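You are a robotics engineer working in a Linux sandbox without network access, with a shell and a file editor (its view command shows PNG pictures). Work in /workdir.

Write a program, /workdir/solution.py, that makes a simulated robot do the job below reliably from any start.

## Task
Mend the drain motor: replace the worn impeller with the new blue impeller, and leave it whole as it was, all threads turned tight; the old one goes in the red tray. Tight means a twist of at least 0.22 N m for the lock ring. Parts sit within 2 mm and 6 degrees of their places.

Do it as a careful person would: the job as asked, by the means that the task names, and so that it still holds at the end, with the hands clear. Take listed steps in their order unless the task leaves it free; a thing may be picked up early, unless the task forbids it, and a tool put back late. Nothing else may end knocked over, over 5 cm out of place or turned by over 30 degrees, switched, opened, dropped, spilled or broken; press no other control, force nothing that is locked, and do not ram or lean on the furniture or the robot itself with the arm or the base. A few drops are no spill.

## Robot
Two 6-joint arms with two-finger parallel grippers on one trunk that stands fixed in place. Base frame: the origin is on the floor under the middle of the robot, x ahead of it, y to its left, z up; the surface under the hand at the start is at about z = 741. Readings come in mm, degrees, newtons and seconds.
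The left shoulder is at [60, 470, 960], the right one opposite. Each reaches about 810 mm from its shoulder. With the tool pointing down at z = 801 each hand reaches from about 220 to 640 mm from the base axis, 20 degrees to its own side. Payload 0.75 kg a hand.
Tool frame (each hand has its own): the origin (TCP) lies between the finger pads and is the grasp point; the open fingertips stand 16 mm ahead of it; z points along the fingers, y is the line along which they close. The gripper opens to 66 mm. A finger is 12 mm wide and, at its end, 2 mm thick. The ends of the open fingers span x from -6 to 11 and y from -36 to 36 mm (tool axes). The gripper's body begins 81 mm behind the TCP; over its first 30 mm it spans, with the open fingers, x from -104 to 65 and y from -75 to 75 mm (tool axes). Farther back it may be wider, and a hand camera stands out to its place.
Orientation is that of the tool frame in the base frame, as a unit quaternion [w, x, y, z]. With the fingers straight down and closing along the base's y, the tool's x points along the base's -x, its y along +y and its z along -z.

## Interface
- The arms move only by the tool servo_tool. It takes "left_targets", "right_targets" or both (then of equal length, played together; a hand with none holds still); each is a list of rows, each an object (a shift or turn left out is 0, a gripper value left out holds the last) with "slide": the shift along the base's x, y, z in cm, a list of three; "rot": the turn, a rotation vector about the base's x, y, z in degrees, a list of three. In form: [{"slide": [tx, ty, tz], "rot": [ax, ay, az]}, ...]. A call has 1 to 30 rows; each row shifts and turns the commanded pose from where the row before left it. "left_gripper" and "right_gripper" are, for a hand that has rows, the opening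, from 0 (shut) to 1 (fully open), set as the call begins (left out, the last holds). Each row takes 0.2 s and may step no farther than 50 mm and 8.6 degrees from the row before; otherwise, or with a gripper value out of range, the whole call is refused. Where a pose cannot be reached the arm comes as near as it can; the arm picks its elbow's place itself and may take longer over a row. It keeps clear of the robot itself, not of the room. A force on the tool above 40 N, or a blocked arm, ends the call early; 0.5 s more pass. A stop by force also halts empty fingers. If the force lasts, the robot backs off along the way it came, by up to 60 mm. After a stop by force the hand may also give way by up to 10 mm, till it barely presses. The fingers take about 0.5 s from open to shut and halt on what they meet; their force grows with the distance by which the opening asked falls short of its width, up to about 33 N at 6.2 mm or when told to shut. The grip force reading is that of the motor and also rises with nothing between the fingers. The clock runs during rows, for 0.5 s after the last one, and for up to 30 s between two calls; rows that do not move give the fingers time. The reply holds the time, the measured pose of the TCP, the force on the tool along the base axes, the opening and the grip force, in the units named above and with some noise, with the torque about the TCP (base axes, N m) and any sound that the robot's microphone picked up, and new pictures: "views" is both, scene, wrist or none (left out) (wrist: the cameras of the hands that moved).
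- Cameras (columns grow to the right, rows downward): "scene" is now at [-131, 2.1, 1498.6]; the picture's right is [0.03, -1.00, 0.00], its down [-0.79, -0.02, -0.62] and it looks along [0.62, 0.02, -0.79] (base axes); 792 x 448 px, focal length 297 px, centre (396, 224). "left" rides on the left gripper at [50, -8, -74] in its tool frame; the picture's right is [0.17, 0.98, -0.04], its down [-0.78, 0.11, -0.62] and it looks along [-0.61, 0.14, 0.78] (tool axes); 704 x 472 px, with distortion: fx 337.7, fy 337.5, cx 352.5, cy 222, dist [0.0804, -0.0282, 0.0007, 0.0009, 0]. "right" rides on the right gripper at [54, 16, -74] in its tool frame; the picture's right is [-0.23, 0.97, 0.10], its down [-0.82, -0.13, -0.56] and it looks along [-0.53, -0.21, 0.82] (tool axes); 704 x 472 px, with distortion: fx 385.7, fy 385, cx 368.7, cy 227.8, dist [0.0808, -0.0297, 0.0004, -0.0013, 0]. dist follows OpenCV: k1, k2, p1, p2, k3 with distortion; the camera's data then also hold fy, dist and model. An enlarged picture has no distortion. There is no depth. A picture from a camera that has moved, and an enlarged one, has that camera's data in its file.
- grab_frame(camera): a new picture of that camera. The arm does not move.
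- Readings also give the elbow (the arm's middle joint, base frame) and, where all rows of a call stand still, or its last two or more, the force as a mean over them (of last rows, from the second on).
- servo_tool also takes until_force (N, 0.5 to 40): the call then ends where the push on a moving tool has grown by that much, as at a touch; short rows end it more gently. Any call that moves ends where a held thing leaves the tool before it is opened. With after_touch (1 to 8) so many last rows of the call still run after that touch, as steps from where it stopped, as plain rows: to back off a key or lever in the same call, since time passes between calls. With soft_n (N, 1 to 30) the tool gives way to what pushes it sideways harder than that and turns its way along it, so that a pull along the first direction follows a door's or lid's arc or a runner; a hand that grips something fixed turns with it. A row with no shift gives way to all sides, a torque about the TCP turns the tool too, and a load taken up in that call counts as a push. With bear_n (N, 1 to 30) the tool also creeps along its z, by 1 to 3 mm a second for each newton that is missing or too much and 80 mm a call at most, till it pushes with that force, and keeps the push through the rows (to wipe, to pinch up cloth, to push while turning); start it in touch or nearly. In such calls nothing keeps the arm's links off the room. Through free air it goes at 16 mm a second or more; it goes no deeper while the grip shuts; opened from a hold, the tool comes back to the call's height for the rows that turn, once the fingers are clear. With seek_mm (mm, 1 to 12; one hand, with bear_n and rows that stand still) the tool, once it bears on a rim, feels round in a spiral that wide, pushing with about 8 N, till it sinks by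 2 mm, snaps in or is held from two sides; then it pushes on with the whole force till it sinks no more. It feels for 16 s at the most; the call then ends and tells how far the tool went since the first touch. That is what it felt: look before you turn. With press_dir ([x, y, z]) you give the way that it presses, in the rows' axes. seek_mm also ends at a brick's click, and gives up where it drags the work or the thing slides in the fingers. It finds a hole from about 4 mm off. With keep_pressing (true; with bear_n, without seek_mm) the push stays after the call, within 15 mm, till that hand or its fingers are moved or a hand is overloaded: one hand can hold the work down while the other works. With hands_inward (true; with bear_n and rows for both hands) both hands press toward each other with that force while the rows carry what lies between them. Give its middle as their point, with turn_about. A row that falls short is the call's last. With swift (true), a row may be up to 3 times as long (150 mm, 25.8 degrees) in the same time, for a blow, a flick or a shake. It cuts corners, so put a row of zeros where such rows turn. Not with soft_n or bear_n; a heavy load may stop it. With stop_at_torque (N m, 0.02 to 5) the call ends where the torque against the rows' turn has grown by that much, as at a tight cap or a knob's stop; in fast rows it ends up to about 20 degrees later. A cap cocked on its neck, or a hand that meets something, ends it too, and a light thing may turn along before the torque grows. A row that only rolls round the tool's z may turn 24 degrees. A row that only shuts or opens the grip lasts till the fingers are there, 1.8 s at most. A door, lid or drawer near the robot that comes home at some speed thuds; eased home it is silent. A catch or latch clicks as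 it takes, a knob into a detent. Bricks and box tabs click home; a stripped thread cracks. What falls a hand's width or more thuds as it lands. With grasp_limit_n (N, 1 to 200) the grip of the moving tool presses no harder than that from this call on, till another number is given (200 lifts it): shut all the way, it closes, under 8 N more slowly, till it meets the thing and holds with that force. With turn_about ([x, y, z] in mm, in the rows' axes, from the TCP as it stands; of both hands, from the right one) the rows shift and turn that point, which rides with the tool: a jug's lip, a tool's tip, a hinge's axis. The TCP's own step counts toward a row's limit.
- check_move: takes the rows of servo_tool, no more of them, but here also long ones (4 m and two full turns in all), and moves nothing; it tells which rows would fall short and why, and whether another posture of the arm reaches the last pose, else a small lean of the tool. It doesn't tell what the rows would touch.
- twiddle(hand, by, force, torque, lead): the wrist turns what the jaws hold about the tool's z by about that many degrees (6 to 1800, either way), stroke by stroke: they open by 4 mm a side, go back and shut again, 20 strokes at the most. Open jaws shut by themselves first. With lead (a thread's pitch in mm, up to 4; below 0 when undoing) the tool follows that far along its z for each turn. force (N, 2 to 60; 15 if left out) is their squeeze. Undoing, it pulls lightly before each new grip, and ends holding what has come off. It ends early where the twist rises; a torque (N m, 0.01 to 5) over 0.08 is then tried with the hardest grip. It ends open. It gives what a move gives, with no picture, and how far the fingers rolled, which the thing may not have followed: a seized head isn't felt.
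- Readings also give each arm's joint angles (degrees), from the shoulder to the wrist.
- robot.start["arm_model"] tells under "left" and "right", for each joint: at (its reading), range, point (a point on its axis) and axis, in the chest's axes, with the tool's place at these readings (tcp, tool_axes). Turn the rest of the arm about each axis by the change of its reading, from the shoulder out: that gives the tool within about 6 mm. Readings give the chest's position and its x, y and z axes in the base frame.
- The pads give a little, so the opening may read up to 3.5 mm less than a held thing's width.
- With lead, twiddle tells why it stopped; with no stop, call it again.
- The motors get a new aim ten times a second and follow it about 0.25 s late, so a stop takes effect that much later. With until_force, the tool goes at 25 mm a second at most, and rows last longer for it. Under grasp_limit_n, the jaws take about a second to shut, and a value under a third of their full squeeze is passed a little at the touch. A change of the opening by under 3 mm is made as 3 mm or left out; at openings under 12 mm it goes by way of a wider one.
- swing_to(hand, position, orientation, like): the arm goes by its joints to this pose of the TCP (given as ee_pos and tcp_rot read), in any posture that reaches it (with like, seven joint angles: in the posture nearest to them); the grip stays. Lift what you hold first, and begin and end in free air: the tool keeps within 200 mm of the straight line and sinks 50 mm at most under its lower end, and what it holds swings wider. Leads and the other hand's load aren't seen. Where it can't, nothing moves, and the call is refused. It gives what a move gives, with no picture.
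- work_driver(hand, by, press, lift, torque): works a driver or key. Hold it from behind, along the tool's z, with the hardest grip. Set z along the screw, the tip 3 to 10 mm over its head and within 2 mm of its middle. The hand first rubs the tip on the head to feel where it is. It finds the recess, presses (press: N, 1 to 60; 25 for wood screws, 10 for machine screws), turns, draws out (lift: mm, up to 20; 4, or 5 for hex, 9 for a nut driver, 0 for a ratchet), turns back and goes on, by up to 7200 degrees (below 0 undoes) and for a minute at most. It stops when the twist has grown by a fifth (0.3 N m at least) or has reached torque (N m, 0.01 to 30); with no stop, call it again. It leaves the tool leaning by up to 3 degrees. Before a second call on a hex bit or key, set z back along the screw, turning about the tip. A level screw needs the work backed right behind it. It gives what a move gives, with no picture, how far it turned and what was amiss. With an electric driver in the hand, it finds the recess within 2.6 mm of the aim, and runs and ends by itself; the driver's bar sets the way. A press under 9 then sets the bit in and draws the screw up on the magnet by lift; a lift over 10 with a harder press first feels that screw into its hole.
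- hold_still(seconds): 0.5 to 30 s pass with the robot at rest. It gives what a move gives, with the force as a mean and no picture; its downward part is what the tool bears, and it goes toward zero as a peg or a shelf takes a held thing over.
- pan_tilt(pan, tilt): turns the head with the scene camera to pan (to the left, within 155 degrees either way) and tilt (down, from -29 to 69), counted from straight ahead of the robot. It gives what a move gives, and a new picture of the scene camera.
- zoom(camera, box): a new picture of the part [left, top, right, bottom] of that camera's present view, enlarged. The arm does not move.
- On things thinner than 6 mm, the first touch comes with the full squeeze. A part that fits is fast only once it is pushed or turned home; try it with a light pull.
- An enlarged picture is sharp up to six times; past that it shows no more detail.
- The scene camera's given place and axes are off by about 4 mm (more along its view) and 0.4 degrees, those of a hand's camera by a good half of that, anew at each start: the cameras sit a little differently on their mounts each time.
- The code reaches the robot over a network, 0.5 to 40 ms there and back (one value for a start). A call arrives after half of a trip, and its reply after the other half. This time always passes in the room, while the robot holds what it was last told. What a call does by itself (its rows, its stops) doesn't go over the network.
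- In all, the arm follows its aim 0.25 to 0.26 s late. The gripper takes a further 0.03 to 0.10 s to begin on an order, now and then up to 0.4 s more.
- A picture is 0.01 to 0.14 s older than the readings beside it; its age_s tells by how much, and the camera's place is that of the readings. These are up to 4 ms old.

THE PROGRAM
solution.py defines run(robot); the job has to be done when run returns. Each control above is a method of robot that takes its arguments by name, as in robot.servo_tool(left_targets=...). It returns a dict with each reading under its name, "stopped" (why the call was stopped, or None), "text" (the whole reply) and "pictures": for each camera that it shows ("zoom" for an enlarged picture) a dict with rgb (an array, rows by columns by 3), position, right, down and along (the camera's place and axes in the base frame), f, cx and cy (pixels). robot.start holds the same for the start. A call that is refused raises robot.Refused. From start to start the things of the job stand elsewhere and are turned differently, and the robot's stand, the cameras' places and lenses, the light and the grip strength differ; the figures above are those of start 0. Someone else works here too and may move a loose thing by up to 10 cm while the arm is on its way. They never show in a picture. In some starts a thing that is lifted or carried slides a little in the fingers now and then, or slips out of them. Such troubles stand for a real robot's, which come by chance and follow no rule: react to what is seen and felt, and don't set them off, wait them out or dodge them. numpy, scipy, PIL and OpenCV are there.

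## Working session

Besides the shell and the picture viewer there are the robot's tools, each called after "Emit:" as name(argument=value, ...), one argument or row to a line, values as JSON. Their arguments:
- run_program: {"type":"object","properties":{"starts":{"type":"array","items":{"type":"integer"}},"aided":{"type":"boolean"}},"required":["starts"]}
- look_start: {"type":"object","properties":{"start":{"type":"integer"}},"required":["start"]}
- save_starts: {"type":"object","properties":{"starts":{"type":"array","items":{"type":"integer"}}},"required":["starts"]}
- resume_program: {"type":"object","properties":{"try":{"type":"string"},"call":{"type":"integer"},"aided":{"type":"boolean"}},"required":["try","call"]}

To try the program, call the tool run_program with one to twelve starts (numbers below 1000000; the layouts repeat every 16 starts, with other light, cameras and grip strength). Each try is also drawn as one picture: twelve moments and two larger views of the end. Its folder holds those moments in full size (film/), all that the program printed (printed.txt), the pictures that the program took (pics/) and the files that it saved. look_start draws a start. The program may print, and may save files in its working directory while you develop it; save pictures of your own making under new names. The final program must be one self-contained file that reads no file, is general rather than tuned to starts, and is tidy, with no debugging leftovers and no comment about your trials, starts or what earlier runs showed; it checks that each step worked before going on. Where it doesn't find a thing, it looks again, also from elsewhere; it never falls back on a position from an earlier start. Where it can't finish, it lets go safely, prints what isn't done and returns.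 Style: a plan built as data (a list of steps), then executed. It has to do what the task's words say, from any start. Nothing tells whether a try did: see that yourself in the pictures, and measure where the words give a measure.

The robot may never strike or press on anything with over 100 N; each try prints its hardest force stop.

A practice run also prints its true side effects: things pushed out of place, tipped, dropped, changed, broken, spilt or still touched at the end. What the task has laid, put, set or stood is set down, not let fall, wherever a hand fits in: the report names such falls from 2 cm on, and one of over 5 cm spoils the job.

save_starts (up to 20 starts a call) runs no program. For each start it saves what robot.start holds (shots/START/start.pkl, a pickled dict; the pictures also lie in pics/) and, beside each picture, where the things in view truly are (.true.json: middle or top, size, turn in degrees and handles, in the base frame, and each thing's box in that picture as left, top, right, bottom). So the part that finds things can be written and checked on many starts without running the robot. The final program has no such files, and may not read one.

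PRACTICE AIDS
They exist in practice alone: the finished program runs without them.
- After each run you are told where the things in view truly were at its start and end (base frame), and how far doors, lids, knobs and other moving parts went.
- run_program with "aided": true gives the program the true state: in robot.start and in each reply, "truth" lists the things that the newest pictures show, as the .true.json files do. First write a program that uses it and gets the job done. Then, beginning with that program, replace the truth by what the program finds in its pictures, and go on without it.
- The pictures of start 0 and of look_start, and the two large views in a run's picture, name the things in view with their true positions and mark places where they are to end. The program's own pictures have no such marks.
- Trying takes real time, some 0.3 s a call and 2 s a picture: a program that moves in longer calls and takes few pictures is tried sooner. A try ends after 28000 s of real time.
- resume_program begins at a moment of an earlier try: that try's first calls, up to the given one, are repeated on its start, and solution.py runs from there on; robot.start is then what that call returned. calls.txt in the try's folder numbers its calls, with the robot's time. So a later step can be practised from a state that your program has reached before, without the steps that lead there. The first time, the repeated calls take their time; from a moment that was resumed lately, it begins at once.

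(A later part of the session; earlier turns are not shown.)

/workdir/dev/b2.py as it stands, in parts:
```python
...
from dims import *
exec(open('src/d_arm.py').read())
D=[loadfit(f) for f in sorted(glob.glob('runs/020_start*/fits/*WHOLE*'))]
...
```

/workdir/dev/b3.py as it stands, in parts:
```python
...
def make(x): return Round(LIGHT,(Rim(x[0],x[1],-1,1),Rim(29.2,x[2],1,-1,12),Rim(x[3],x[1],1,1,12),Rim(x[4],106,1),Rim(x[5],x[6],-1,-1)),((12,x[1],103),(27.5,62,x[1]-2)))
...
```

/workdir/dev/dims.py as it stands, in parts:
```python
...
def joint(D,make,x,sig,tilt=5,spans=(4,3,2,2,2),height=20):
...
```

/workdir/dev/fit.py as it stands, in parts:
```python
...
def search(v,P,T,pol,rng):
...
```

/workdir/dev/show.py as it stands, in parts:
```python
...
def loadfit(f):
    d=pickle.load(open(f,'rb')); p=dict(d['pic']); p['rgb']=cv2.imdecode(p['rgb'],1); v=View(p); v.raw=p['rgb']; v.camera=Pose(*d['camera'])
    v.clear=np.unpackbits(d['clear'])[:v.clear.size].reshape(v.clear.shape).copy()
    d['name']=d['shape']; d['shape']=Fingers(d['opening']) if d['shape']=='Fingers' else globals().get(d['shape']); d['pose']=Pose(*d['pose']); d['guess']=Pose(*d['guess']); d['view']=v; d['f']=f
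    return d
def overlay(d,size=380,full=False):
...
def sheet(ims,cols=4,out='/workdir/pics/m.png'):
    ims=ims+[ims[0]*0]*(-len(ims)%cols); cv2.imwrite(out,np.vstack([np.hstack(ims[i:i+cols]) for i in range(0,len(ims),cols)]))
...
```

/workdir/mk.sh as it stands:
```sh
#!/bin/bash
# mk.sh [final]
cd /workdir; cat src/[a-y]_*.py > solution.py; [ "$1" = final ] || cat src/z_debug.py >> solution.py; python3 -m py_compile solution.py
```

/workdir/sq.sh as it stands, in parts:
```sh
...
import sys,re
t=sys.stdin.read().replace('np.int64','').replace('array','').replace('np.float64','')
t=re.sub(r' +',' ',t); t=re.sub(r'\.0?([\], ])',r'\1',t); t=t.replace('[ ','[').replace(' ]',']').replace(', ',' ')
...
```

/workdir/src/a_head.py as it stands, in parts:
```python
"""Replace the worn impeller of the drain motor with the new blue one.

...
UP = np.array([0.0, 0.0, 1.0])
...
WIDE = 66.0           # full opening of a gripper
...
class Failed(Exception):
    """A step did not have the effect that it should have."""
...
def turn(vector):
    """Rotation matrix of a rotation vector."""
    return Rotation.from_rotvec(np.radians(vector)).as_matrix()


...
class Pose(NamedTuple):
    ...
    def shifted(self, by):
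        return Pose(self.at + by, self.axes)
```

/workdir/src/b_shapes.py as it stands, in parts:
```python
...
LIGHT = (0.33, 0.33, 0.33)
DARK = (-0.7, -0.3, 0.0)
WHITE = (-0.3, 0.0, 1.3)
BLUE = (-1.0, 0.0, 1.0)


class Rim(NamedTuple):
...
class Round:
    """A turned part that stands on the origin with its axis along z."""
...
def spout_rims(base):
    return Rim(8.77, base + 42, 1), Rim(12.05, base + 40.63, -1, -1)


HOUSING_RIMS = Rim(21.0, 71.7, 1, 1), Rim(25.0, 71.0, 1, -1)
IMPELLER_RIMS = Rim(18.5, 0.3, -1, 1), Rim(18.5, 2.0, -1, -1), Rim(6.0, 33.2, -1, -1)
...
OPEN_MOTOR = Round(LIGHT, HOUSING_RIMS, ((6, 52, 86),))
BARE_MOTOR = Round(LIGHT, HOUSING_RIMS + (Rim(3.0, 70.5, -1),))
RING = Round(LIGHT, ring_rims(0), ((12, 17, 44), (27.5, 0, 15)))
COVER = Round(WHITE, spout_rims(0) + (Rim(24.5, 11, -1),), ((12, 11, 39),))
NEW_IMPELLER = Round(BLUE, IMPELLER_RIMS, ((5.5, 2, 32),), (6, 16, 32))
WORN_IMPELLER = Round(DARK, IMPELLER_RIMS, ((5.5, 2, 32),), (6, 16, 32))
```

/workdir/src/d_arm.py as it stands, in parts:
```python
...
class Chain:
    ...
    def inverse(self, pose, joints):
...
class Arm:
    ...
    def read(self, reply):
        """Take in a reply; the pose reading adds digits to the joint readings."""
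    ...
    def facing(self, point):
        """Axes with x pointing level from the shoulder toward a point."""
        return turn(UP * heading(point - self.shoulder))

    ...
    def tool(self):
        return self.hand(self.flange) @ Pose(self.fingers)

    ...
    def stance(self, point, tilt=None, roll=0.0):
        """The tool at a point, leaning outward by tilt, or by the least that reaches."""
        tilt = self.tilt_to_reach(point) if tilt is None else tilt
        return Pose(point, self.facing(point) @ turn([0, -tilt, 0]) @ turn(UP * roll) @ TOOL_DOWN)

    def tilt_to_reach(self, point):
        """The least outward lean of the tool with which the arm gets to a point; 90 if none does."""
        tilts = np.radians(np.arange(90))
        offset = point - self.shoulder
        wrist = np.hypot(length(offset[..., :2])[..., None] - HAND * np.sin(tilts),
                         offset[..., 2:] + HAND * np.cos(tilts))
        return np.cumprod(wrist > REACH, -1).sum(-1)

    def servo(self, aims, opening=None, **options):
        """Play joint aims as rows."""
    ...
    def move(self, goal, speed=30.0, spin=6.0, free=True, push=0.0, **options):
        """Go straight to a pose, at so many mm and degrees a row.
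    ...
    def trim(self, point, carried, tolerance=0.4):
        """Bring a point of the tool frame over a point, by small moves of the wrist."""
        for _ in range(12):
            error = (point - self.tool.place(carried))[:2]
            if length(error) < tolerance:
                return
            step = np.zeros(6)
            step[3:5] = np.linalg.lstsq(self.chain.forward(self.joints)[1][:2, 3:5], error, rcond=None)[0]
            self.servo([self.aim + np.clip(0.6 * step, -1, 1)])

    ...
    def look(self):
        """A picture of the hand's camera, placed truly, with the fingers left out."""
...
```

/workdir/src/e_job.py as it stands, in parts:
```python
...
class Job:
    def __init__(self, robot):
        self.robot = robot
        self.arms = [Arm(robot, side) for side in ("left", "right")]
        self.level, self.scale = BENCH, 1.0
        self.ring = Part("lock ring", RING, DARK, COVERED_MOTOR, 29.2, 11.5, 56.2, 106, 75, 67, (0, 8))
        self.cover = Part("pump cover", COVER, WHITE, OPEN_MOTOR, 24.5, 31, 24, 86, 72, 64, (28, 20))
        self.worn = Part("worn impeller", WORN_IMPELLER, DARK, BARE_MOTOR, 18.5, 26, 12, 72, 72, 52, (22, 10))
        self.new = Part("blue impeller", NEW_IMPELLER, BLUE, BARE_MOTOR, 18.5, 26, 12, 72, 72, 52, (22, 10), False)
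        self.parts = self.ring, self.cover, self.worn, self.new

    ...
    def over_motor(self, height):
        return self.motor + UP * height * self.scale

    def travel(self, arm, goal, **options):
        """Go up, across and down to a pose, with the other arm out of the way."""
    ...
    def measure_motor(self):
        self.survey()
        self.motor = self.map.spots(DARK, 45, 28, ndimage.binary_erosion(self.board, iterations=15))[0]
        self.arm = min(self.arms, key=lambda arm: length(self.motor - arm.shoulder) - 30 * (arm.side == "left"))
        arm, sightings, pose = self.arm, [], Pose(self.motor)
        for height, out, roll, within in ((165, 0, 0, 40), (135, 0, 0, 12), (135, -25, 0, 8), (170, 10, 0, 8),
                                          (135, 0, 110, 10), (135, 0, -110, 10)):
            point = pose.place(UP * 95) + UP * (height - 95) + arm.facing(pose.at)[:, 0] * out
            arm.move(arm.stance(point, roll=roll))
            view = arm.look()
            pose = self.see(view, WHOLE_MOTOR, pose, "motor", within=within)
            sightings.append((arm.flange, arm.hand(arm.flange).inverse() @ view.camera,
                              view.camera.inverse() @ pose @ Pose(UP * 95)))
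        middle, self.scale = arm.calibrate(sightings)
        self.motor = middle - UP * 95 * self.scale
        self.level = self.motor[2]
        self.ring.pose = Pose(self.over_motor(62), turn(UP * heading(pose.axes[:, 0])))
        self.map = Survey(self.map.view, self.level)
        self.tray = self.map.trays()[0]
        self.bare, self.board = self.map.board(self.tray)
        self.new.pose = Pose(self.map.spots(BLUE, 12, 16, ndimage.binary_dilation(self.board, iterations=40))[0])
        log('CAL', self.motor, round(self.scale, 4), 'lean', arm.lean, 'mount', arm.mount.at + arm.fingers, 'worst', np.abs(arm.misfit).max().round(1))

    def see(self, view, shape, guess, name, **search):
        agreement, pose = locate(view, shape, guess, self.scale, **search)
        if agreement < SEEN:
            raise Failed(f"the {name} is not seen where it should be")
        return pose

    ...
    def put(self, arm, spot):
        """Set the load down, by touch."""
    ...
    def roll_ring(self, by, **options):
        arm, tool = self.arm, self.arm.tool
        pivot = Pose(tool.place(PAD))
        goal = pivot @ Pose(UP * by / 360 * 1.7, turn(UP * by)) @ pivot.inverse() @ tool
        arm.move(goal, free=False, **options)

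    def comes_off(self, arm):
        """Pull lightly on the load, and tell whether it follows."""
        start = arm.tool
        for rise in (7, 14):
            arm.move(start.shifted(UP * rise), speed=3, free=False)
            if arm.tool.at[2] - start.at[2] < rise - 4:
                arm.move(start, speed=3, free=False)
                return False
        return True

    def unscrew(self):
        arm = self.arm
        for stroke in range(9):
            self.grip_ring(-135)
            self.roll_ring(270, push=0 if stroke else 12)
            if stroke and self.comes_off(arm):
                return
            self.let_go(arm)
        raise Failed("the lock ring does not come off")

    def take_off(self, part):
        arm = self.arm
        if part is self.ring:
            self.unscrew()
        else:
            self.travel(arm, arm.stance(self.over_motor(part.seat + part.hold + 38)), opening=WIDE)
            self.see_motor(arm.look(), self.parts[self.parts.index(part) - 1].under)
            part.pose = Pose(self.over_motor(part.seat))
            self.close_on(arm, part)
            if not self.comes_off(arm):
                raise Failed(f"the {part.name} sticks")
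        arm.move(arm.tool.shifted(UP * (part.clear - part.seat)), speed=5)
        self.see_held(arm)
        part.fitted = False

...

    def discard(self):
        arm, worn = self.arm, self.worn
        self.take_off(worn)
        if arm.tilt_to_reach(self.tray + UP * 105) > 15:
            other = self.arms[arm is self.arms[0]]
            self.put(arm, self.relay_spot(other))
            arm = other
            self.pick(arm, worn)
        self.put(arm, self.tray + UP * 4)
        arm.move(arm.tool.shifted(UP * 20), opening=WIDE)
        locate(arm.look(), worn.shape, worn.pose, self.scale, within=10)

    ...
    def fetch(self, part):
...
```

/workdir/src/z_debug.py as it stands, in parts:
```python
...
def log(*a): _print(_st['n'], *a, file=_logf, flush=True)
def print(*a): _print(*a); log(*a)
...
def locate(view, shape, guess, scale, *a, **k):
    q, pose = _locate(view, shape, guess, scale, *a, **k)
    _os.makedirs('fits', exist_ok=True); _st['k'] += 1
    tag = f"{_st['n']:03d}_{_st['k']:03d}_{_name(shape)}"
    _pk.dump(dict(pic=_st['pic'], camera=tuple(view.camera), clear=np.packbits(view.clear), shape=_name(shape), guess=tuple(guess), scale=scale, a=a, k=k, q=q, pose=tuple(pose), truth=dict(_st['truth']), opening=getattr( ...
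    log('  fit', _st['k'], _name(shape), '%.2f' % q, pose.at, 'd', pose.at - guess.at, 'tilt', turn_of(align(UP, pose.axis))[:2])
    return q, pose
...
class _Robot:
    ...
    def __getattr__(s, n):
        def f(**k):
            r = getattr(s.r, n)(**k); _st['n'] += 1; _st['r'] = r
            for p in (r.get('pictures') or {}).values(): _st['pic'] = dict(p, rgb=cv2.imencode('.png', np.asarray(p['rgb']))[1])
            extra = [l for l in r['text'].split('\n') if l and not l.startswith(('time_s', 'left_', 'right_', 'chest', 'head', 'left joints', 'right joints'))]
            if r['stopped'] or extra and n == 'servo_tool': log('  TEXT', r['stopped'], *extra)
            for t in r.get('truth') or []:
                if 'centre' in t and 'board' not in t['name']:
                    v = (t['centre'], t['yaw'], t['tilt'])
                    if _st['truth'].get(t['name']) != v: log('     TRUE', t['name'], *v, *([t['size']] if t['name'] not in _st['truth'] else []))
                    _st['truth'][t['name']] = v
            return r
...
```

```bash
cd /workdir && cat > lg.py <<'EOF'
#!/usr/bin/env python3
# lg.py run start [from [to]] [-g regex] [-v regex]
import sys,re
a=sys.argv[1:]; g=v=None
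if '-g' in a: i=a.index('-g'); g=a[i+1]; del a[i:i+2]
if '-v' in a: i=a.index('-v'); v=a[i+1]; del a[i:i+2]
lo=int(a[2]) if a[2:] else 0; hi=int(a[3]) if a[3:] else 1e9
for s in a[1].split(','):
    out=''
    for l in open(f'/workdir/runs/{int(a[0]):03d}_start{s}/log.txt'):
        m=re.match(r'(\d+) ',l)
        if m and not lo<=int(m[1])<=hi: continue
        if g and not re.search(g,l) or v and re.search(v,l): continue
        l=l.rstrip().replace('np.int64','').replace('array','').replace('np.float64','')
        l=re.sub(r' +',' ',l); l=re.sub(r'\.0?([\], ]|$)',r'\1',l); l=l.replace('[ ','[').replace(' ]',']').replace(', ',' '); l=re.sub(r'\b0\.','.',l)
        if ' TRUE ' in l: out+=' |'+re.sub(r'^(\d+) TRUE (drain |pump |lock |red )?',r'\1 ',l).replace(' impeller','')
        else: out+='\n'+l[:420]
    print(f'== {s}'+out)
EOF
chmod +x lg.py; ./lg.py 26 0 -v 'TRUE (worn|pump|red)|Fingers|measure_motor|WHOLE'
```

```text
== 0 |1 motor [390 101 786] -80 0 [116 87 69] |1 blue [516 -56 768] -17 0 [36 36 33] |1 ring [390 101 819] -80 0 [57 57 16] |1 motor leaflet [705 67 873] -92 0 [420 193 265]
2 move stand_aside l [330 441.8 1000] err [-1.8 -.1 4.3] [-.2 -.5 -0] F [5.2 -.7 1] T .07 .09 .04 w 66 q6 -0
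4 move stand_aside r [330 -441.8 1000] err [-2.2 -0 1.2] [.2 -.7 .1] F [3.6 1.9 2.2] T .04 .05 -.02 w 66 q6 -0
19 CAL [389.5 98.2 751.8] .9762 lean [-.4 .8 .7] mount [-1.1 -.2 -2.7] worst 1
19 STEP set_aside lock ring
20 move travel l [387.5 98.4 861.6] err [1.7 0 1.3] [-.4 -.4 -.1] F [1.1 0 1.8] T .04 .06 .05 w 66 q6 -137
21 fit 14 COVERED_MOTOR .71 [389.4 98 751.9] d [-.2 -.2 .1] tilt [0 -0]
21 fit 15 RING .59 [389.4 97.9 812.5] d [.1 -.1 .2] tilt [0 -.1]
21 RING height 62.2
22 move close_on l [387.4 98.1 851.7] err [.4 -.6 1.8] [-.3 -.3 -.3] F [.8 -.8 1.5] T .03 .08 -.07 w 66 q6 -137
22 trim 0 [.4 -.7 1.8] [.4 -.7 1.8]
23 move close_on l [387.4 98.1 831.7] err [-.2 -.6 -0] [-0 -0 -.1] F [1 -.2 3] T .02 .07 -.05 w 66 q6 -137
23 trim 0 [-.2 -.6 -0] [-.2 -.6 -0] |25 ring [390 101 820] 49 0 |26 ring [390 101 820] -171 0
26 move roll_ring l [389.8 100.1 832.8] err [-.3 -.6 -1.1] [-.2 -.3 -.4] F [-1.4 .7 20.3] T -.01 -.2 -.15 w 53.8 q6 133 |27 ring [390 101 820] -170 0
29 move let_go l [389.6 99.5 861.7] err [-.5 .7 -5.7] [.3 .3 0] F [-.4 -.5 -4] T .02 -.06 -.01 w 65.8 q6 133
31 move travel l [387.2 97.8 861.9] err [.2 -.2 -1.3] [-.2 -.1 .1] F [-4.7 5.7 -.1] T -.01 -.02 .08 w 65.8 q6 -137
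32 fit 16 COVERED_MOTOR .74 [389.3 98.2 752.1] d [-0 .2 .3] tilt [0 0]
32 fit 17 RING .56 [389.4 98.1 814.1] d [0 -.1 1.5] tilt [0 -.1]
32 RING height 63.8
33 move close_on l [387.4 98.3 853.3] err [.7 -1.5 .3] [-.3 -.2 .2] F [.9 -.4 2.4] T .07 .08 .07 w 65.8 q6 -137
34 trim 1 [.7 -1.5 .3] [-.2 -.6 -.8]
35 move close_on l [387.4 98.3 833.3] err [.4 -1.5 .8] [-.1 -.1 -.3] F [-.2 -.3 2.4] T 0 .05 .08 w 65.8 q6 -137
36 trim 1 [.4 -1.5 .8] [-.5 -.4 -.8] |38 motor [389 105 786] -74 0 |38 ring [389 105 821] -35 0 |39 motor [388 103 786] -71 0 |39 ring [388 103 822] 100 0
39 move roll_ring l [389.2 100.2 833.7] err [-1.1 2.3 .4] [.5 .5 .2] F [-8 8.1 5.1] T .03 .01 -.09 w 53.8 q6 133 |40 motor [388 104 786] -72 0 |40 ring [389 104 822] 100 0
40 move comes_off l [388.1 102.5 841.1] err [-0 .5 -6.8] [.1 0 -0] F [1.3 -1.2 -8.3] T -.31 -.25 -.09 w 53.8 q6 133
41 move comes_off l [388.1 102.5 834.1] err [.1 .5 .1] [.1 0 .1] F [.5 -1.1 -3.8] T .07 .08 -.08 w 53.8 q6 133 |42 ring [388 104 822] 100 0
44 move let_go l [388.1 103.1 864] err [-.4 1 -3.5] [.2 .2 0] F [-.2 -.3 -2.5] T -.05 -.02 .03 w 65.8 q6 133
46 move travel l [385.8 100.9 865.1] err [1.2 -3.7 5] [-.8 -.8 -.1] F [3.4 -3.2 -1.3] T .06 .04 .08 w 65.8 q6 -137
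47 fit 18 COVERED_MOTOR .78 [387.7 100.7 752] d [-1.6 2.5 .2] tilt [0 0]
47 fit 19 RING .54 [387.8 100.6 815.7] d [.1 -.1 -.1] tilt [-0 -.2]
47 RING height 65.5
48 move close_on l [385.8 100.8 855] err [-.4 0 -1.5] [0 -0 .4] F [.4 -1.1 1.3] T .07 .09 .06 w 65.8 q6 -137
48 trim 0 [-.4 0 -1.4] [-.4 0 -1.4]
49 move close_on l [385.8 100.8 835] err [-.1 .8 -1.3] [-0 -0 -0] F [.2 -.1 2] T .01 .06 .05 w 65.8 q6 -137
56 trim 7 [-.1 .8 -1.3] [-.3 .1 -5.4] |57 motor [388 104 786] -71 0 |58 ring [388 104 823] -126 0 |59 ring [388 104 823] 10 0
59 move roll_ring l [387.6 102.9 830.8] err [.2 0 .4] [.1 0 .2] F [-7 6.9 7.1] T -.16 -.11 -.13 w 53.8 q6 133 |60 motor [387 105 786] -71 0 |60 ring [387 105 824] 10 0
60 move comes_off l [387.8 102.9 838.2] err [-.9 1.3 -6.5] [.4 .4 0] F [-2.4 2.1 -8.3] T -.13 -.19 -.08 w 53.8 q6 133
61 move comes_off l [387.8 102.9 831.2] err [-1.1 1 .2] [.3 .3 .4] F [1.2 -2 1.5] T -.01 -.02 -.03 w 53.8 q6 133 |62 ring [387 105 823] 10 0 |63 motor [386 105 786] -71 0 |63 ring [386 105 823] 10 0
64 move let_go l [386.3 103.8 861.2] err [-.6 .5 -4.4] [.2 .2 .1] F [-.8 .4 -3.6] T -.02 -.07 .03 w 65.8 q6 133
66 move travel l [384.2 101.8 866.7] err [.5 -1.6 -.1] [-.1 -.5 -.1] F [.6 0 -2.5] T -.04 -.01 .04 w 65.8 q6 -136
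67 fit 20 COVERED_MOTOR .72 [386.2 102.2 752.4] d [-1.5 1.5 .6] tilt [0 0]
67 fit 21 RING .46 [385.8 102.1 817.2] d [-.4 -.1 -.3] tilt [.1 -0]
67 RING height 67
68 move close_on l [383.8 102.2 856.5] err [-.6 -1.5 -1.4] [-.1 -.1 -.3] F [-.5 1.2 1.8] T .01 -.03 -.07 w 65.8 q6 -137
70 trim 2 [-.6 -1.5 -1.4] [-.4 -.1 -2.4]
71 move close_on l [383.8 102.2 836.5] err [1.3 -.3 .8] [-.2 -.1 0] F [-.2 -1.4 2.2] T -.06 .04 .09 w 65.8 q6 -137
74 trim 3 [1.3 -.3 .8] [-0 .4 -.5] |76 motor [385 106 786] -71 0 |76 ring [385 106 824] 145 0 |77 ring [385 106 825] -79 1
77 move roll_ring l [385.9 104.1 837.3] err [-1.1 .7 0] [.2 .4 .5] F [-4.3 4.7 6.2] T -.06 .15 -.09 w 53.8 q6 134 |78 ring [385 106 829] -79 1
78 move comes_off l [384.8 104.9 844.3] err [-.1 .5 -2.5] [.1 -.1 -0] F [-.5 .1 -3.9] T -.08 -.03 -.07 w 53.8 q6 134 |79 ring [385 106 837] -79 1
79 move comes_off l [384.8 104.9 851.3] err [-.1 .4 -1.7] [.1 0 .2] F [1.4 -2.9 -2.9] T .06 -.05 .01 w 53.8 q6 134 |80 ring [384 107 873] -79 1
80 move take_off l [384.7 105.3 888.6] err [-.6 .8 -2.8] [-.1 -0 .1] F [-.6 -.4 -3.3] T -.02 -.07 .05 w 53.8 q6 134
81 fit 22 RING .60 [383.6 104 866.5] d [-.1 -.1 -.5] tilt [.8 .5]
81 held [2.3 .1 19.2] [.1 -.4 0] |82 ring [384 106 885] -79 1
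82 move travel l [384.1 106.1 898.2] err [.3 -.3 -.6] [.1 0 0] F [-.9 0 -3.7] T -.03 -.08 .03 w 53.8 q6 134 |83 ring [383 108 886] -79 2 |84 ring [371 237 896] 158 0
84 move travel l [369.7 234.5 898.2] err [2.2 -.5 10.2] [-.2 -.4 -0] F [5 -4.7 -2] T .09 0 .03 w 53.8 q6 -0 |85 ring [368 240 792] 158 0
85 move travel l [369.7 234.5 801.2] err [-.9 1.2 3.3] [.1 .1 .4] F [1.4 0 2.1] T .02 .08 -.04 w 53.8 q6 0 |86 ring [368 239 771] 158 0
86 move put l [369.7 234.5 783.2] err [-.4 .7 .1] [.2 .2 -.2] F [.9 0 1.4] T .07 -.01 .08 w 53.8 q6 -0 |87 ring [368 240 768] 158 0
87 move lower l [369.4 235.2 780.3] err [-.6 .5 .2] [0 .1 -0] F [.5 .6 2.1] T .07 .03 .04 w 53.8 q6 -0 |88 ring [368 239 765] 158 1
88 move lower l [369.4 235.2 777.3] err [-.4 .1 -.1] [.2 .4 .1] F [-3.6 1.9 2.6] T .04 .03 .01 w 53.8 q6 -0 |89 ring [368 239 762] 158 0
89 move lower l [369.4 235.2 774.3] err [-.6 .1 -.2] [.1 .2 .1] F [1.7 -1.2 2] T .08 .03 -.01 w 53.8 q6 -0 |90 ring [366 240 760] 158 1
90 move lower l [369.4 235.2 771.3] err [-1.6 1 .4] [.3 .5 .1] F [-1.8 0 5.9] T .03 -.08 .01 w 53.8 q6 -0 |91 ring [367 240 759] 158 0
91 move lower l [369.4 235.2 768.3] err [-1.4 1 3.2] [.3 .3 -.1] F [-1.4 .8 11.5] T -.08 .24 -.05 w 53.8 q6 -0 |92 ring [366 241 760] 157 0 |93 ring [366 241 759] 157 0
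94 move let_go l [366.5 237.2 801.6] err [0 .1 2.4] [.5 .6 .1] F [-.2 -.2 -3.6] T 0 -.07 .04 w 65.8 q6 -0
94 STEP set_aside pump cover
95 move travel l [366.5 237.4 898.2] err [-3.6 2.3 .2] [.1 .3 -.4] F [-.5 .5 -3.3] T 0 -.08 .04 w 65.8 q6 -1
97 move travel l [386.2 102.2 898.2] err [-1.1 .9 -2.9] [.4 .4 -0] F [-5 5.4 .4] T -.09 .01 .06 w 65.8 q6 -0
98 move travel l [386.2 102.2 881.6] err [-.7 .2 -2] [.3 .3 -.2] F [-.5 -.1 2.4] T -.01 .1 .09 w 65.8 q6 -1
99 fit 23 COVERED_MOTOR .73 [384.4 103.6 751.9] d [-1.8 1.3 .1] tilt [0 -0]
100 move close_on l [385.7 102.1 872.5] err [-.4 .5 -.4] [-.1 -.1 0] F [.2 .2 2.1] T .03 .11 -.06 w 39.8 q6 -0
100 trim 0 [-.4 .5 -.4] [-.4 .5 -.4]
101 move close_on l [385.7 102.1 852.5] err [.2 -.5 1.5] [-.1 -0 .1] F [-.1 -.4 1] T .03 .12 -.07 w 39.8 q6 -0
101 trim 0 [.2 -.5 1.5] [.2 -.5 1.5]
103 move comes_off l [386.2 101.7 860.5] err [.4 -.6 -1.5] [.4 .4 0] F [.2 .3 -3.4] T -.02 -.04 .03 w 21.6 q6 -0
104 move comes_off l [386.2 101.7 867.5] err [-1.6 1.7 -5.5] [.9 .8 -0] F [4.1 -4.8 -3.8] T -.17 -.05 -.02 w 21.6 q6 -0
105 move comes_off l [386.2 101.7 853.5] err [-.3 .1 .1] [.3 .3 -0] F [1 -.9 2.2] T .03 .08 -.04 w 21.6 q6 -0
105 Traceback (most recent call last):
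 File "solution.py" line 956 in run
 try: _run(_Robot(robot))
 ~~~~^^^^^^^^^^^^^^^
 File "solution.py" line 911 in run
 step(*args)
 ~~~~^^^^^^^
 File "solution.py" line 829 in set_aside
 self.take_off(part)
 ~~~~~~~~~~~~~^^^^^^
 File "solution.py" line 822 in take_off
 raise Failed(f"the {part.name} sticks")
<run_path>.Failed: the pump cover sticks
```

```bash
cd /workdir && cat > ed.py <<'EOF'
def sub(f,*pairs):
    p='/workdir/src/'+f; t=open(p).read()
    for a,b in zip(pairs[::2],pairs[1::2]):
        assert t.count(a)==1,(t.count(a),a); t=t.replace(a,b)
    open(p,'w').write(t)
def method(f,name,new):
    import re
    p='/workdir/src/'+f; t=open(p).read()
    m=re.search(r'^( *)def '+name+r'\(.*?\n(?=\n+ {0,4}\S|\n*\Z)' ,t,re.S|re.M) if not new.startswith('def') else re.search(r'^def '+name+r'\(.*?\n(?=\n\n\S|\n*\Z)',t,re.S|re.M)
    open(p,'w').write(t[:m.start()]+new+t[m.end()+(not new):])
EOF
python3 - <<'EOF'
from ed import *
method('e_job.py','comes_off','''    def comes_off(self, arm):
        """Pull lightly on the load, and tell whether it follows."""
        start = arm.tool
        arm.move(start.shifted(UP * 12), speed=3, free=False)
        if arm.tool.at[2] - start.at[2] > 5:
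            return True
        arm.move(start, speed=3, free=False)
        return False
''')
sub('e_job.py',"push=0 if stroke else 12","push=6 if stroke else 12","if stroke and self.comes_off(arm)","if self.ring.pose.at[2] > self.over_motor(65.3)[2] and self.comes_off(arm)",
"""            if not self.comes_off(arm):
                raise Failed(f"the {part.name} sticks")
""","","UP * (part.clear - part.seat)), speed=5)","UP * (part.clear - part.seat + 12)), speed=5)","31, 24, 86","31, 22.6, 86",
"UP * by / 360 * 1.7, turn(UP * by)) @ pivot.inverse() @ tool","UP * by / 360 * 2, turn(UP * by)) @ pivot.inverse() @ tool")
sub('d_arm.py',"self.servo([self.aim + np.clip(0.6 * step, -1, 1)])","self.servo([np.r_[(self.joints + self.sag)[:3], self.aim[3:]] + np.clip(0.6 * step, -1, 1)])")
EOF
./mk.sh
```

```text
(no output)
```

Emit:
run_program(
  starts=[0],
  aided=true,
)

```text
start 0: the program ran to its end; ended at 345 s after 223 calls; force stops 1, the hardest at 40 N; side effects: none; picture: runs/027_start0/film.png
truly, at the start (base frame, mm): drain motor middle [390.0, 101.0, 786.0], turned -80.0 degrees; blue impeller middle [516.0, -56.0, 768.0], turned -17.0 degrees; pump cover middle [390.0, 101.0, 833.0], turned -80.0 degrees; lock ring middle [390.0, 101.0, 819.0], turned -80.0 degrees; worn impeller middle [390.0, 101.0, 818.0], turned -80.0 degrees; scrap top [388.0, -94.0, 755.0], turned -19.0 degrees; red tray middle [388.0, -94.0, 762.0], turned -19.0 degrees; drain motor parts board middle [381.0, 61.0, 751.0], turned -93.0 degrees; drain motor leaflet middle [705.0, 67.0, 873.0], turned -92.0 degrees
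truly, at the end (base frame, mm): drain motor middle [389.0, 102.0, 786.0], turned -81.0 degrees; blue impeller middle [303.0, 17.0, 766.0], turned 88.0 degrees; pump cover middle [449.0, 220.0, 771.0], turned -65.0 degrees; lock ring middle [350.0, 227.0, 759.0], turned 154.0 degrees; worn impeller middle [328.0, -1.0, 768.0], turned -79.0 degrees; scrap top [388.0, -93.0, 755.0], turned -19.0 degrees; drain motor parts board middle [381.0, 61.0, 751.0], turned -93.0 degrees; red tray middle [388.0, -93.0, 762.0], turned -19.0 degrees; drain motor leaflet middle [705.0, 67.0, 873.0], turned -92.0 degrees
Traceback (most recent call last):
  File "solution.py", line 953, in run
    try: _run(_Robot(robot))
         ~~~~^^^^^^^^^^^^^^^
  File "solution.py", line 908, in run
    step(*args)
    ~~~~^^^^^^^
  File "solution.py", line 857, in fit
    self.fetch(part)
    ~~~~~~~~~~^^^^^^
  File "solution.py", line 850, in fetch
    self.pick(arm, part)
    ~~~~~~~~~^^^^^^^^^^^
  File "solution.py", line 750, in pick
    part.pose = self.see(arm.look(), part.shape, Pose(part.pose.at), part.name, within=35, leans=(25,))
                ~~~~~~~~^^^^^^^^^^^^^^^^^^^^^^^^^^^^^^^^^^^^^^^^^^^^^^^^^^^^^^^^^^^^^^^^^^^^^^^^^^^^^^^
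  File "solution.py", line 678, in see
    raise Failed(f"the {name} is not seen where it should be")
<run_path>.Failed: the blue impeller is not seen where it should be
```

```bash
cd /workdir && ./lg.py 27 0 20 -g 'STEP|fit|HIGH|held|TRACE|height|TEXT|Fail|trim' -v 'Fingers|move|trim 0'
```

```text
== 0
21 fit 14 COVERED_MOTOR .68 [389.3 97.9 751.2] d [-.2 -.3 .2] tilt [0 0]
21 fit 15 RING .62 [389.5 97.9 812.1] d [.2 -.1 .3] tilt [.1 -.1]
21 RING height 62.3
24 trim 1 [-0 -.8 -.3] [-.1 -.5 -.3]
33 fit 16 COVERED_MOTOR .66 [389.2 98 751.4] d [-.1 .1 .3] tilt [0 0]
33 fit 17 RING .61 [389.3 98 813.7] d [.1 -0 1.7] tilt [.1 -0]
33 RING height 64
37 trim 3 [-.7 -1.1 -1] [-.5 .8 -1.1]
41 trim 3 [1.2 -1.6 1.6] [-.1 .1 1]
50 fit 18 COVERED_MOTOR .63 [389.4 98.2 751.3] d [.2 .2 .2] tilt [0 0]
50 fit 19 RING .53 [389.5 98.2 814.9] d [0 -0 .9] tilt [0 -0]
50 RING height 65.2
52 trim 1 [.8 -1.1 -.4] [.6 -.6 -.6]
57 trim 4 [.9 -1.2 1.1] [.2 .6 .8]
66 fit 20 COVERED_MOTOR .63 [389 98 751.4] d [-.5 -.2 .3] tilt [0 0]
66 fit 21 RING .46 [389 98 816.5] d [.1 -0 1.3] tilt [0 -.2]
66 RING height 66.8
74 fit 22 RING .64 [390.2 99.3 876.6] d [.2 -.1 .8] tilt [0 .1]
74 held [2.2 .3 18.4] [-.3 -.6 0]
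86 STEP set_aside pump cover
91 fit 23 COVERED_MOTOR .79 [389.5 98.3 751.1] d [.5 .3 .1] tilt [0 0]
96 trim 3 [.9 -.1 .9] [.2 .6 1]
99 fit 24 COVER .37 [388 101.3 844.7] d [-.5 2.1 1.2] tilt [2 .5]
99 held [3.4 1.1 38.2] [-1.2 1.2 0]
112 STEP discard
117 fit 25 OPEN_MOTOR .32 [389.2 99.4 750.5] d [-.3 1 -.6] tilt [0 -0]
120 trim 1 [.7 .8 .4] [.5 .4 .4]
123 fit 26 WORN_IMPELLER .52 [384.4 102.5 833.4] d [-6.3 4.5 .1] tilt [-2.2 -.9]
123 held [9.9 -.8 33.7] [.8 -1.9 0]
143 fit 28 WORN_IMPELLER .36 [324.5 -10 753.4] d [8.3 -7.7 .9] tilt [-3.4 -25.1]
145 fit 30 WORN_IMPELLER .28 [328.4 -3.9 748] d [3.9 6.1 -5.3] tilt [6.4 -22.8]
148 trim 2 [.5 -1.1 -.8] [-.6 .1 -1.2]
155 trim 6 [-1.5 -2.3 -.8] [.3 -.2 -.5]
156 TEXT stopped in row 1 (right hand): the force on the tool passed its limit at 40 N (the readings are from after the stop); the commanded pose is now the measured one stops so far: 1 the hardest at 40 N stopped in row 1 (right hand): the force on the tool passed its limit at 40 N (the readings are from after the stop); the commanded pose is now the measured one
157 TEXT None stops so far: 1 the hardest at 40 N
158 fit 31 WORN_IMPELLER .52 [327 -1.1 756.1] d [.1 5 -4] tilt [4.8 -14.5]
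158 held [-9.7 4.9 38.3] [-6.1 -12.2 0]
159 TEXT None stops so far: 1 the hardest at 40 N
161 TEXT None stops so far: 1 the hardest at 40 N
162 TEXT None stops so far: 1 the hardest at 40 N
163 TEXT None stops so far: 1 the hardest at 40 N
164 TEXT None stops so far: 1 the hardest at 40 N
165 TEXT None stops so far: 1 the hardest at 40 N
166 TEXT None stops so far: 1 the hardest at 40 N
167 TEXT None stops so far: 1 the hardest at 40 N
168 TEXT None stops so far: 1 the hardest at 40 N
169 TEXT None stops so far: 1 the hardest at 40 N
170 TEXT None stops so far: 1 the hardest at 40 N
171 TEXT None stops so far: 1 the hardest at 40 N
172 TEXT None stops so far: 1 the hardest at 40 N
173 TEXT None stops so far: 1 the hardest at 40 N
174 TEXT None stops so far: 1 the hardest at 40 N
175 TEXT None stops so far: 1 the hardest at 40 N
176 TEXT None stops so far: 1 the hardest at 40 N
177 TEXT None stops so far: 1 the hardest at 40 N
178 TEXT None stops so far: 1 the hardest at 40 N
179 fit 33 WORN_IMPELLER .00 [385.2 -98.6 738.4] d [0 0 0] tilt [13.1 -3.5]
179 STEP fit blue impeller
180 TEXT None stops so far: 1 the hardest at 40 N
182 TEXT None stops so far: 1 the hardest at 40 N
183 TEXT None stops so far: 1 the hardest at 40 N
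184 fit 35 NEW_IMPELLER .63 [515.6 -60.8 746.7] d [11.6 -2.8 -4.4] tilt [-2.1 -2.7]
185 TEXT None stops so far: 1 the hardest at 40 N
186 fit 37 NEW_IMPELLER .56 [514.2 -58.8 747.9] d [-1.4 1.9 1.2] tilt [-1.5 -2.4]
187 TEXT None stops so far: 1 the hardest at 40 N
188 TEXT None stops so far: 1 the hardest at 40 N
189 TEXT None stops so far: 1 the hardest at 40 N
190 TEXT None stops so far: 1 the hardest at 40 N
191 TEXT None stops so far: 1 the hardest at 40 N
191 trim 4 [-.7 -1.4 -5.2] [.6 .7 -7.2]
192 TEXT None stops so far: 1 the hardest at 40 N
193 TEXT None stops so far: 1 the hardest at 40 N
194 TEXT None stops so far: 1 the hardest at 40 N
195 TEXT None stops so far: 1 the hardest at 40 N
196 TEXT None stops so far: 1 the hardest at 40 N
197 TEXT None stops so far: 1 the hardest at 40 N
198 TEXT None stops so far: 1 the hardest at 40 N
199 TEXT None stops so far: 1 the hardest at 40 N
200 TEXT None stops so far: 1 the hardest at 40 N
201 TEXT None stops so far: 1 the hardest at 40 N
202 TEXT None stops so far: 1 the hardest at 40 N
203 TEXT None stops so far: 1 the hardest at 40 N
204 TEXT None stops so far: 1 the hardest at 40 N
204 trim 12 [.9 -.1 3.1] [-.6 -.3 11.4]
205 TEXT None stops so far: 1 the hardest at 40 N
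206 TEXT None stops so far: 1 the hardest at 40 N
207 fit 38 NEW_IMPELLER .57 [513.9 -58 766.5] d [-.6 .3 1.2] tilt [-.4 -.9]
207 held [7.4 -.7 44.2] [1 9.4 0]
208 TEXT None stops so far: 1 the hardest at 40 N
210 TEXT None stops so far: 1 the hardest at 40 N
211 TEXT None stops so far: 1 the hardest at 40 N
212 TEXT None stops so far: 1 the hardest at 40 N
213 TEXT None stops so far: 1 the hardest at 40 N
214 TEXT None stops so far: 1 the hardest at 40 N
215 TEXT None stops so far: 1 the hardest at 40 N
216 TEXT None stops so far: 1 the hardest at 40 N
217 TEXT None stops so far: 1 the hardest at 40 N
219 TEXT None stops so far: 1 the hardest at 40 N
221 TEXT None stops so far: 1 the hardest at 40 N
222 TEXT None stops so far: 1 the hardest at 40 N
223 fit 39 NEW_IMPELLER .24 [309 9.4 762] d [-11.1 3.2 -19.1] tilt [-21.1 -32.7]
 File "solution.py" line 857 in fit
 raise Failed(f"the {name} is not seen where it should be")
<run_path>.Failed: the blue impeller is not seen where it should be
```

```bash
cd /workdir && sed -i "s/'left joints', 'right joints'/'left joints', 'right joints', 'stops so far', 'stopped in'/" src/z_debug.py && cd runs/027_start0/fits && python3 /workdir/dev/show.py 099* 117* 123* 143*WORN* 145*WORN* 158* 186*NEW* 207* && cd /workdir && ./lg.py 27 0 117 141 -v 'TRUE (pump|red)|Fingers'
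```

```text
== 0
117 fit 25 OPEN_MOTOR .32 [389.2 99.4 750.5] d [-.3 1 -.6] tilt [0 -0]
118 move close_on l [390.5 97.9 855.5] err [-.5 .6 -1.3] [.1 .2 .1] F [-4.3 5.9 .9] T .03 .1 -.09 w 27.8 q6 -0
118 trim 0 [-.5 .6 -1.3] [-.5 .6 -1.3]
119 move close_on l [390.5 97.9 835.5] err [.6 .9 .4] [-.1 -.5 .4] F [1 -1.2 2.6] T .04 .03 -.07 w 27.8 q6 0
120 trim 1 [.7 .8 .4] [.5 .4 .4] |122 motor [389 102 786] -81 0 |122 worn [392 100 849] -80 0
122 move take_off l [390 97.2 867.9] err [1.5 -1.4 -.8] [0 -.1 0] F [-.3 .2 -4.1] T -.02 -.07 .07 w 11.4 q6 0
123 fit 26 WORN_IMPELLER .52 [384.4 102.5 833.4] d [-6.3 4.5 .1] tilt [-2.2 -.9]
123 held [9.9 -.8 33.7] [.8 -1.9 0] |124 worn [391 100 881] -80 0
124 move travel l [391.5 95.9 898] err [-.6 .7 .6] [0 -0 0] F [.4 1 -3.6] T 0 -.08 .04 w 11.4 q6 0 |126 worn [321 -7 881] -94 0
126 move travel l [321.4 -10.3 898] err [-.8 -.3 1.8] [-.1 -.2 -.3] F [-4.8 8.5 -.7] T -.1 0 .07 w 11.4 q6 -1 |127 worn [322 -5 796] -94 1
127 move travel l [321.4 -10.3 815.4] err [-.1 .3 -1.2] [.1 -0 -.2] F [.7 -1.4 2.3] T .11 .03 -.06 w 11.4 q6 -1 |128 worn [323 -6 778] -93 1
128 move put l [321.4 -10.3 797.4] err [.5 -.5 -.5] [.1 -0 .4] F [.7 -1.2 1.6] T .04 .05 -.08 w 11.4 q6 0 |129 worn [322 -5 775] -93 1
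129 move lower l [321.9 -10.9 793.9] err [-.4 1 -.7] [0 0 0] F [1.2 -1.5 1.7] T .08 .03 -.07 w 11.4 q6 0 |130 worn [323 -7 774] -93 1
130 move lower l [321.9 -10.9 790.9] err [.1 -1 1.2] [-0 .2 .1] F [-3.9 8.7 1.2] T .02 -.05 -.1 w 11.4 q6 0 |131 worn [323 -6 769] -93 1
131 move lower l [321.9 -10.9 787.9] err [-.1 .4 -.9] [.1 .1 -0] F [1 -1.5 2.8] T .06 .06 .02 w 11.4 q6 0 |132 worn [323 -6 768] -93 1
132 move lower l [321.9 -10.9 784.9] err [-.3 .2 1.3] [.1 .1 -0] F [.3 -1 3.5] T .1 .02 .05 w 11.4 q6 0
133 move lower l [321.9 -10.9 781.9] err [-.3 .1 4.2] [0 0 -0] F [-1.1 2.1 7.3] T .11 .06 .02 w 11.4 q6 0 |134 worn [323 -6 768] -93 0
136 move let_go l [321.8 -10.5 816.2] err [-.5 -.1 -3] [.3 .4 .1] F [-.7 .3 -4.5] T -.03 -.05 .03 w 28.3 q6 -0
137 move stand_aside l [321.3 -10.6 901.1] err [-.8 2.4 .8] [-.1 -.1 .2] F [.5 1.3 -3.3] T -.01 -.04 .05 w 28.3 q6 0
139 move stand_aside l [330 441.8 1000] err [-.7 2 4.6] [-.2 -.9 -.2] F [.6 -.7 -3] T .04 -.07 .06 w 28.3 q6 -1
141 move travel r [317 .3 856.1] err [-2.8 .8 -3.3] [-.5 0 0] F [-4.9 -7.8 .2] T .03 -.06 -.01 w 66 q6 0
 File "solution.py" line 953 in run
 try: _run(_Robot(robot))
 ~~~~^^^^^^^^^^^^^^^
 File "solution.py" line 908 in run
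 step(*args)
 ~~~~^^^^^^^
 File "solution.py" line 857 in fit
 self.fetch(part)
 ~~~~~~~~~~^^^^^^
 File "solution.py" line 850 in fetch
 self.pick(arm part)
 ~~~~~~~~~^^^^^^^^^^^
 File "solution.py" line 750 in pick
 part.pose = self.see(arm.look() part.shape Pose(part.pose.at) part.name within=35 leans=(25,))
 ~~~~~~~~^^^^^^^^^^^^^^^^^^^^^^^^^^^^^^^^^^^^^^^^^^^^^^^^^^^^^^^^^^^^^^^^^^^^^^^^^^^^^^^
 File "solution.py" line 678 in see
 raise Failed(f"the {name} is not seen where it should be")
<run_path>.Failed: the blue impeller is not seen where it should be
```

View /workdir/pics/m.png

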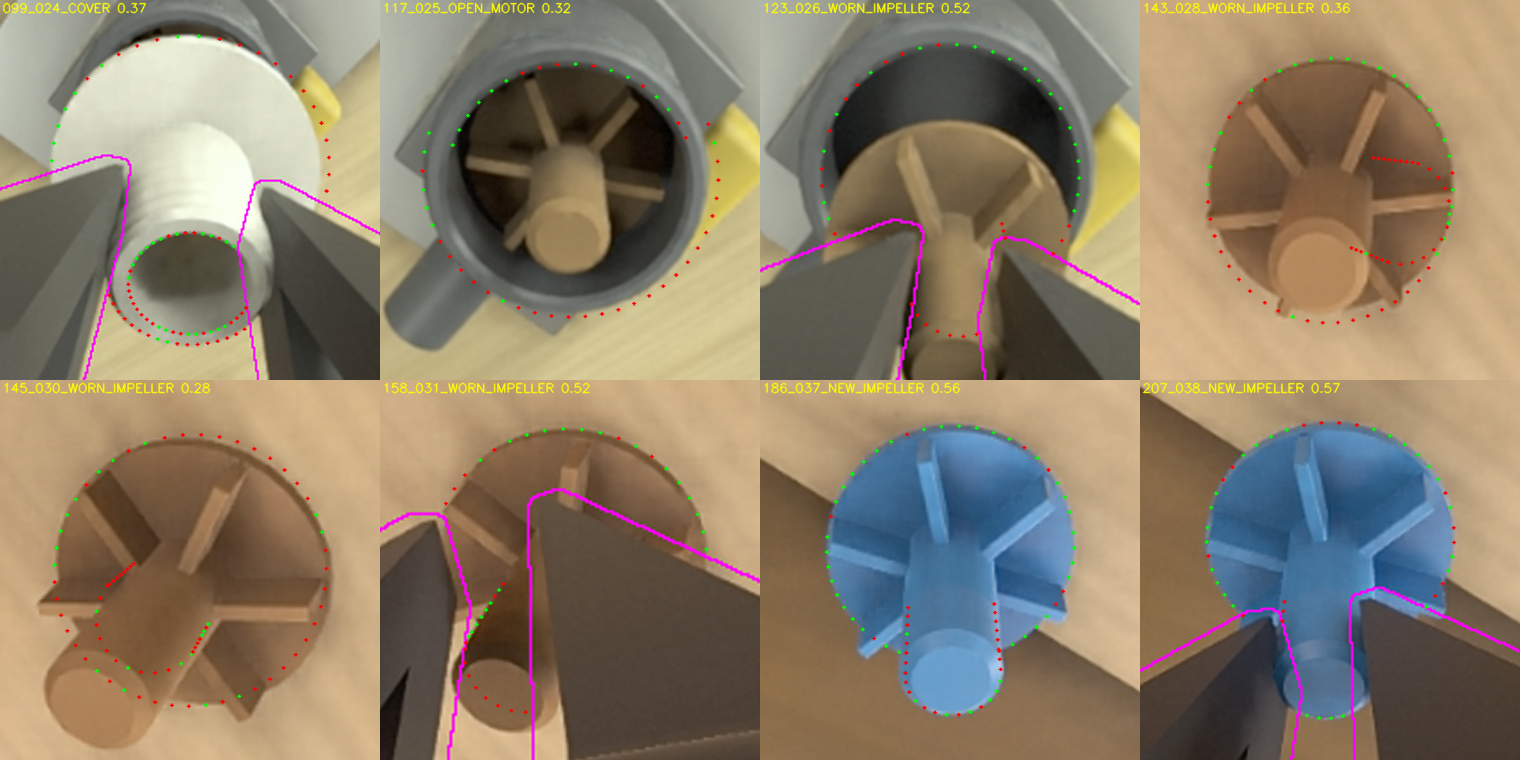

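```bash
cd /workdir && cat > dev/b4.py <<'EOF'
import sys; sys.path.insert(0,'/workdir/dev')
from dims import *
def go(pat,make,x,sig,runs='027',**k):
    D=[loadfit(f) for f in sorted(glob.glob(f'runs/{runs}_start*/fits/{pat}.pkl'))]
    for d in D:
        d['q'],d['pose']=locate(d['view'],make(x),d['guess'],d['scale'],*d['a'],**d['k']); d['prior']=Pose(np.r_[d['pose'].at[:2],d['guess'].at[2]],d['guess'].axes)
    D=[d for d in D if d['q']>0.3]
    joint(D,make,x,sig,**k); return [overlay(d,300) for d in D]
if __name__=='__main__':
  I=go('*_COVER',lambda x:Round(WHITE,spout_rims(0)+(Rim(x[0],x[1],-1),),((12,11,39),)),[23,9],2,height=1,tilt=1)
  I+=go('*OPEN*',lambda x:Round(LIGHT,(Rim(x[0],71,1,1),Rim(x[1],71,1,-1)),((6,52,86),)),[20,23.7],2,height=.1,tilt=.1)
  I+=go('*NEW*',lambda x:Round(BLUE,(Rim(x[0],.3,-1,1),Rim(x[0],2,-1,-1),Rim(x[1],x[2],-1,-1)),((5.5,2,32),),(x[1],16,32)),[18.5,6.3,33],[.1,1,1])
  sheet(I,5)
EOF
python3 dev/b4.py
```

```text
dims [26.02  3.77] sd [0.28 0.77] q [0.41]
dims [20.29 23.96] sd [0.1  0.08] q [0.48]
dims [18.52  6.51 33.27] sd [0.1  0.06 0.47] q [0.56 0.48 0.1 ]
```

View /workdir/pics/m.png

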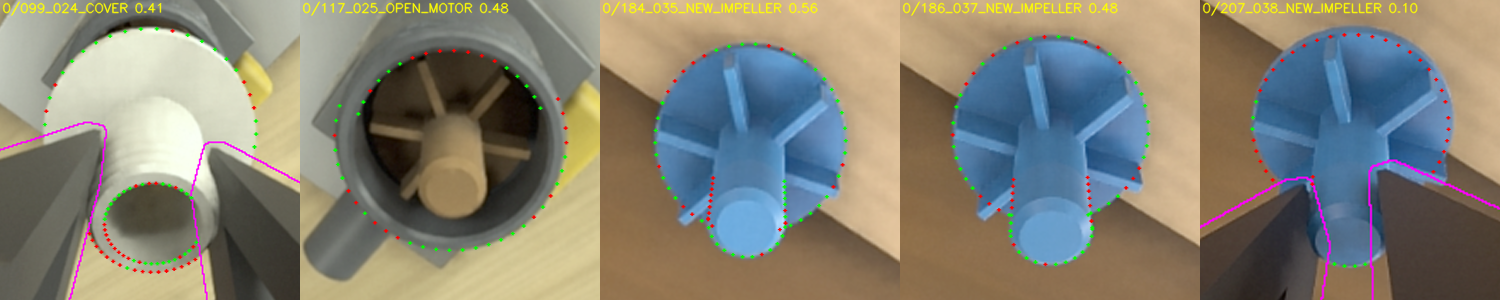

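```bash
cd /workdir && python3 - <<'EOF'
from ed import *
sub('b_shapes.py',"BLUE = (-1.0, 0.0, 1.0)\n","BLUE = (-1.0, 0.0, 1.0)\nBROWN = (0.9, 0.0, -1.5)\n","WORN_IMPELLER = Round(DARK","WORN_IMPELLER = Round(BROWN","DARK = (-0.7, -0.3, 0.0)","DARK = (-0.33, -0.33, -0.33)",
 "Rim(21.0, 71.7, 1, 1), Rim(25.0, 71.0, 1, -1)","Rim(20.3, 71.0, 1, 1), Rim(24.0, 71.0, 1, -1)","Rim(24.5, 11, -1)","Rim(23.7, 11, -1)")
sub('e_job.py',"""    def take_off(self, part):
        arm = self.arm
""","""    def take_off(self, arm, part):
""","self.take_off(part)","self.take_off(arm, part)",
"""        view = arm.look()
        part.pose = self.see(view, part.shape, arm.tool @ arm.held""","""        view = arm.look()
        if part is self.worn:
            return view
        part.pose = self.see(view, part.shape, arm.tool @ arm.held""",
"""            self.travel(arm, arm.stance(self.over_motor(part.seat + part.hold + 38)), opening=WIDE)
""","""            gather(self, self.parts[self.parts.index(part) - 1].under, Pose(self.motor), 72 if part is self.worn else 95)
            self.travel(arm, arm.stance(self.over_motor(part.seat + part.hold + 38)), opening=WIDE)
""",
"""        self.fetch(part)
""","""        if part is self.new: gather(self, BARE_MOTOR, Pose(self.motor), 72)
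        if part is self.cover: gather(self, OPEN_MOTOR, Pose(self.motor), 72)
        self.fetch(part)
""")
method('e_job.py','discard','''    def discard(self):
        worn = self.worn
        places = np.array([self.motor, self.tray]) + UP * 105
        arm = min(self.arms, key=lambda arm: arm.tilt_to_reach(places).max() - 12 * (arm is self.arm))
        self.take_off(arm, worn)
        self.put(arm, self.tray + UP * 4)
        arm.move(arm.tool.shifted(UP * 20), opening=WIDE)
        locate(arm.look(), worn.shape, worn.pose, self.scale, within=10)
''')
open('src/z_debug.py','a').write('''def gather(job, shape, pose, top):
    arm = job.arm
    for h, roll, out in ((65, 0, 0), (40, 120, 0), (40, -120, 0), (40, 0, -25)):
        job.travel(arm, arm.stance(pose.at + UP * (top + h) + arm.facing(pose.at)[:, 0] * out, roll=roll), opening=WIDE)
        locate(arm.look(), shape, pose, job.scale, within=10, height=0.5, tilt=0.1)
''')
EOF
./mk.sh
```

```text
(no output)
```

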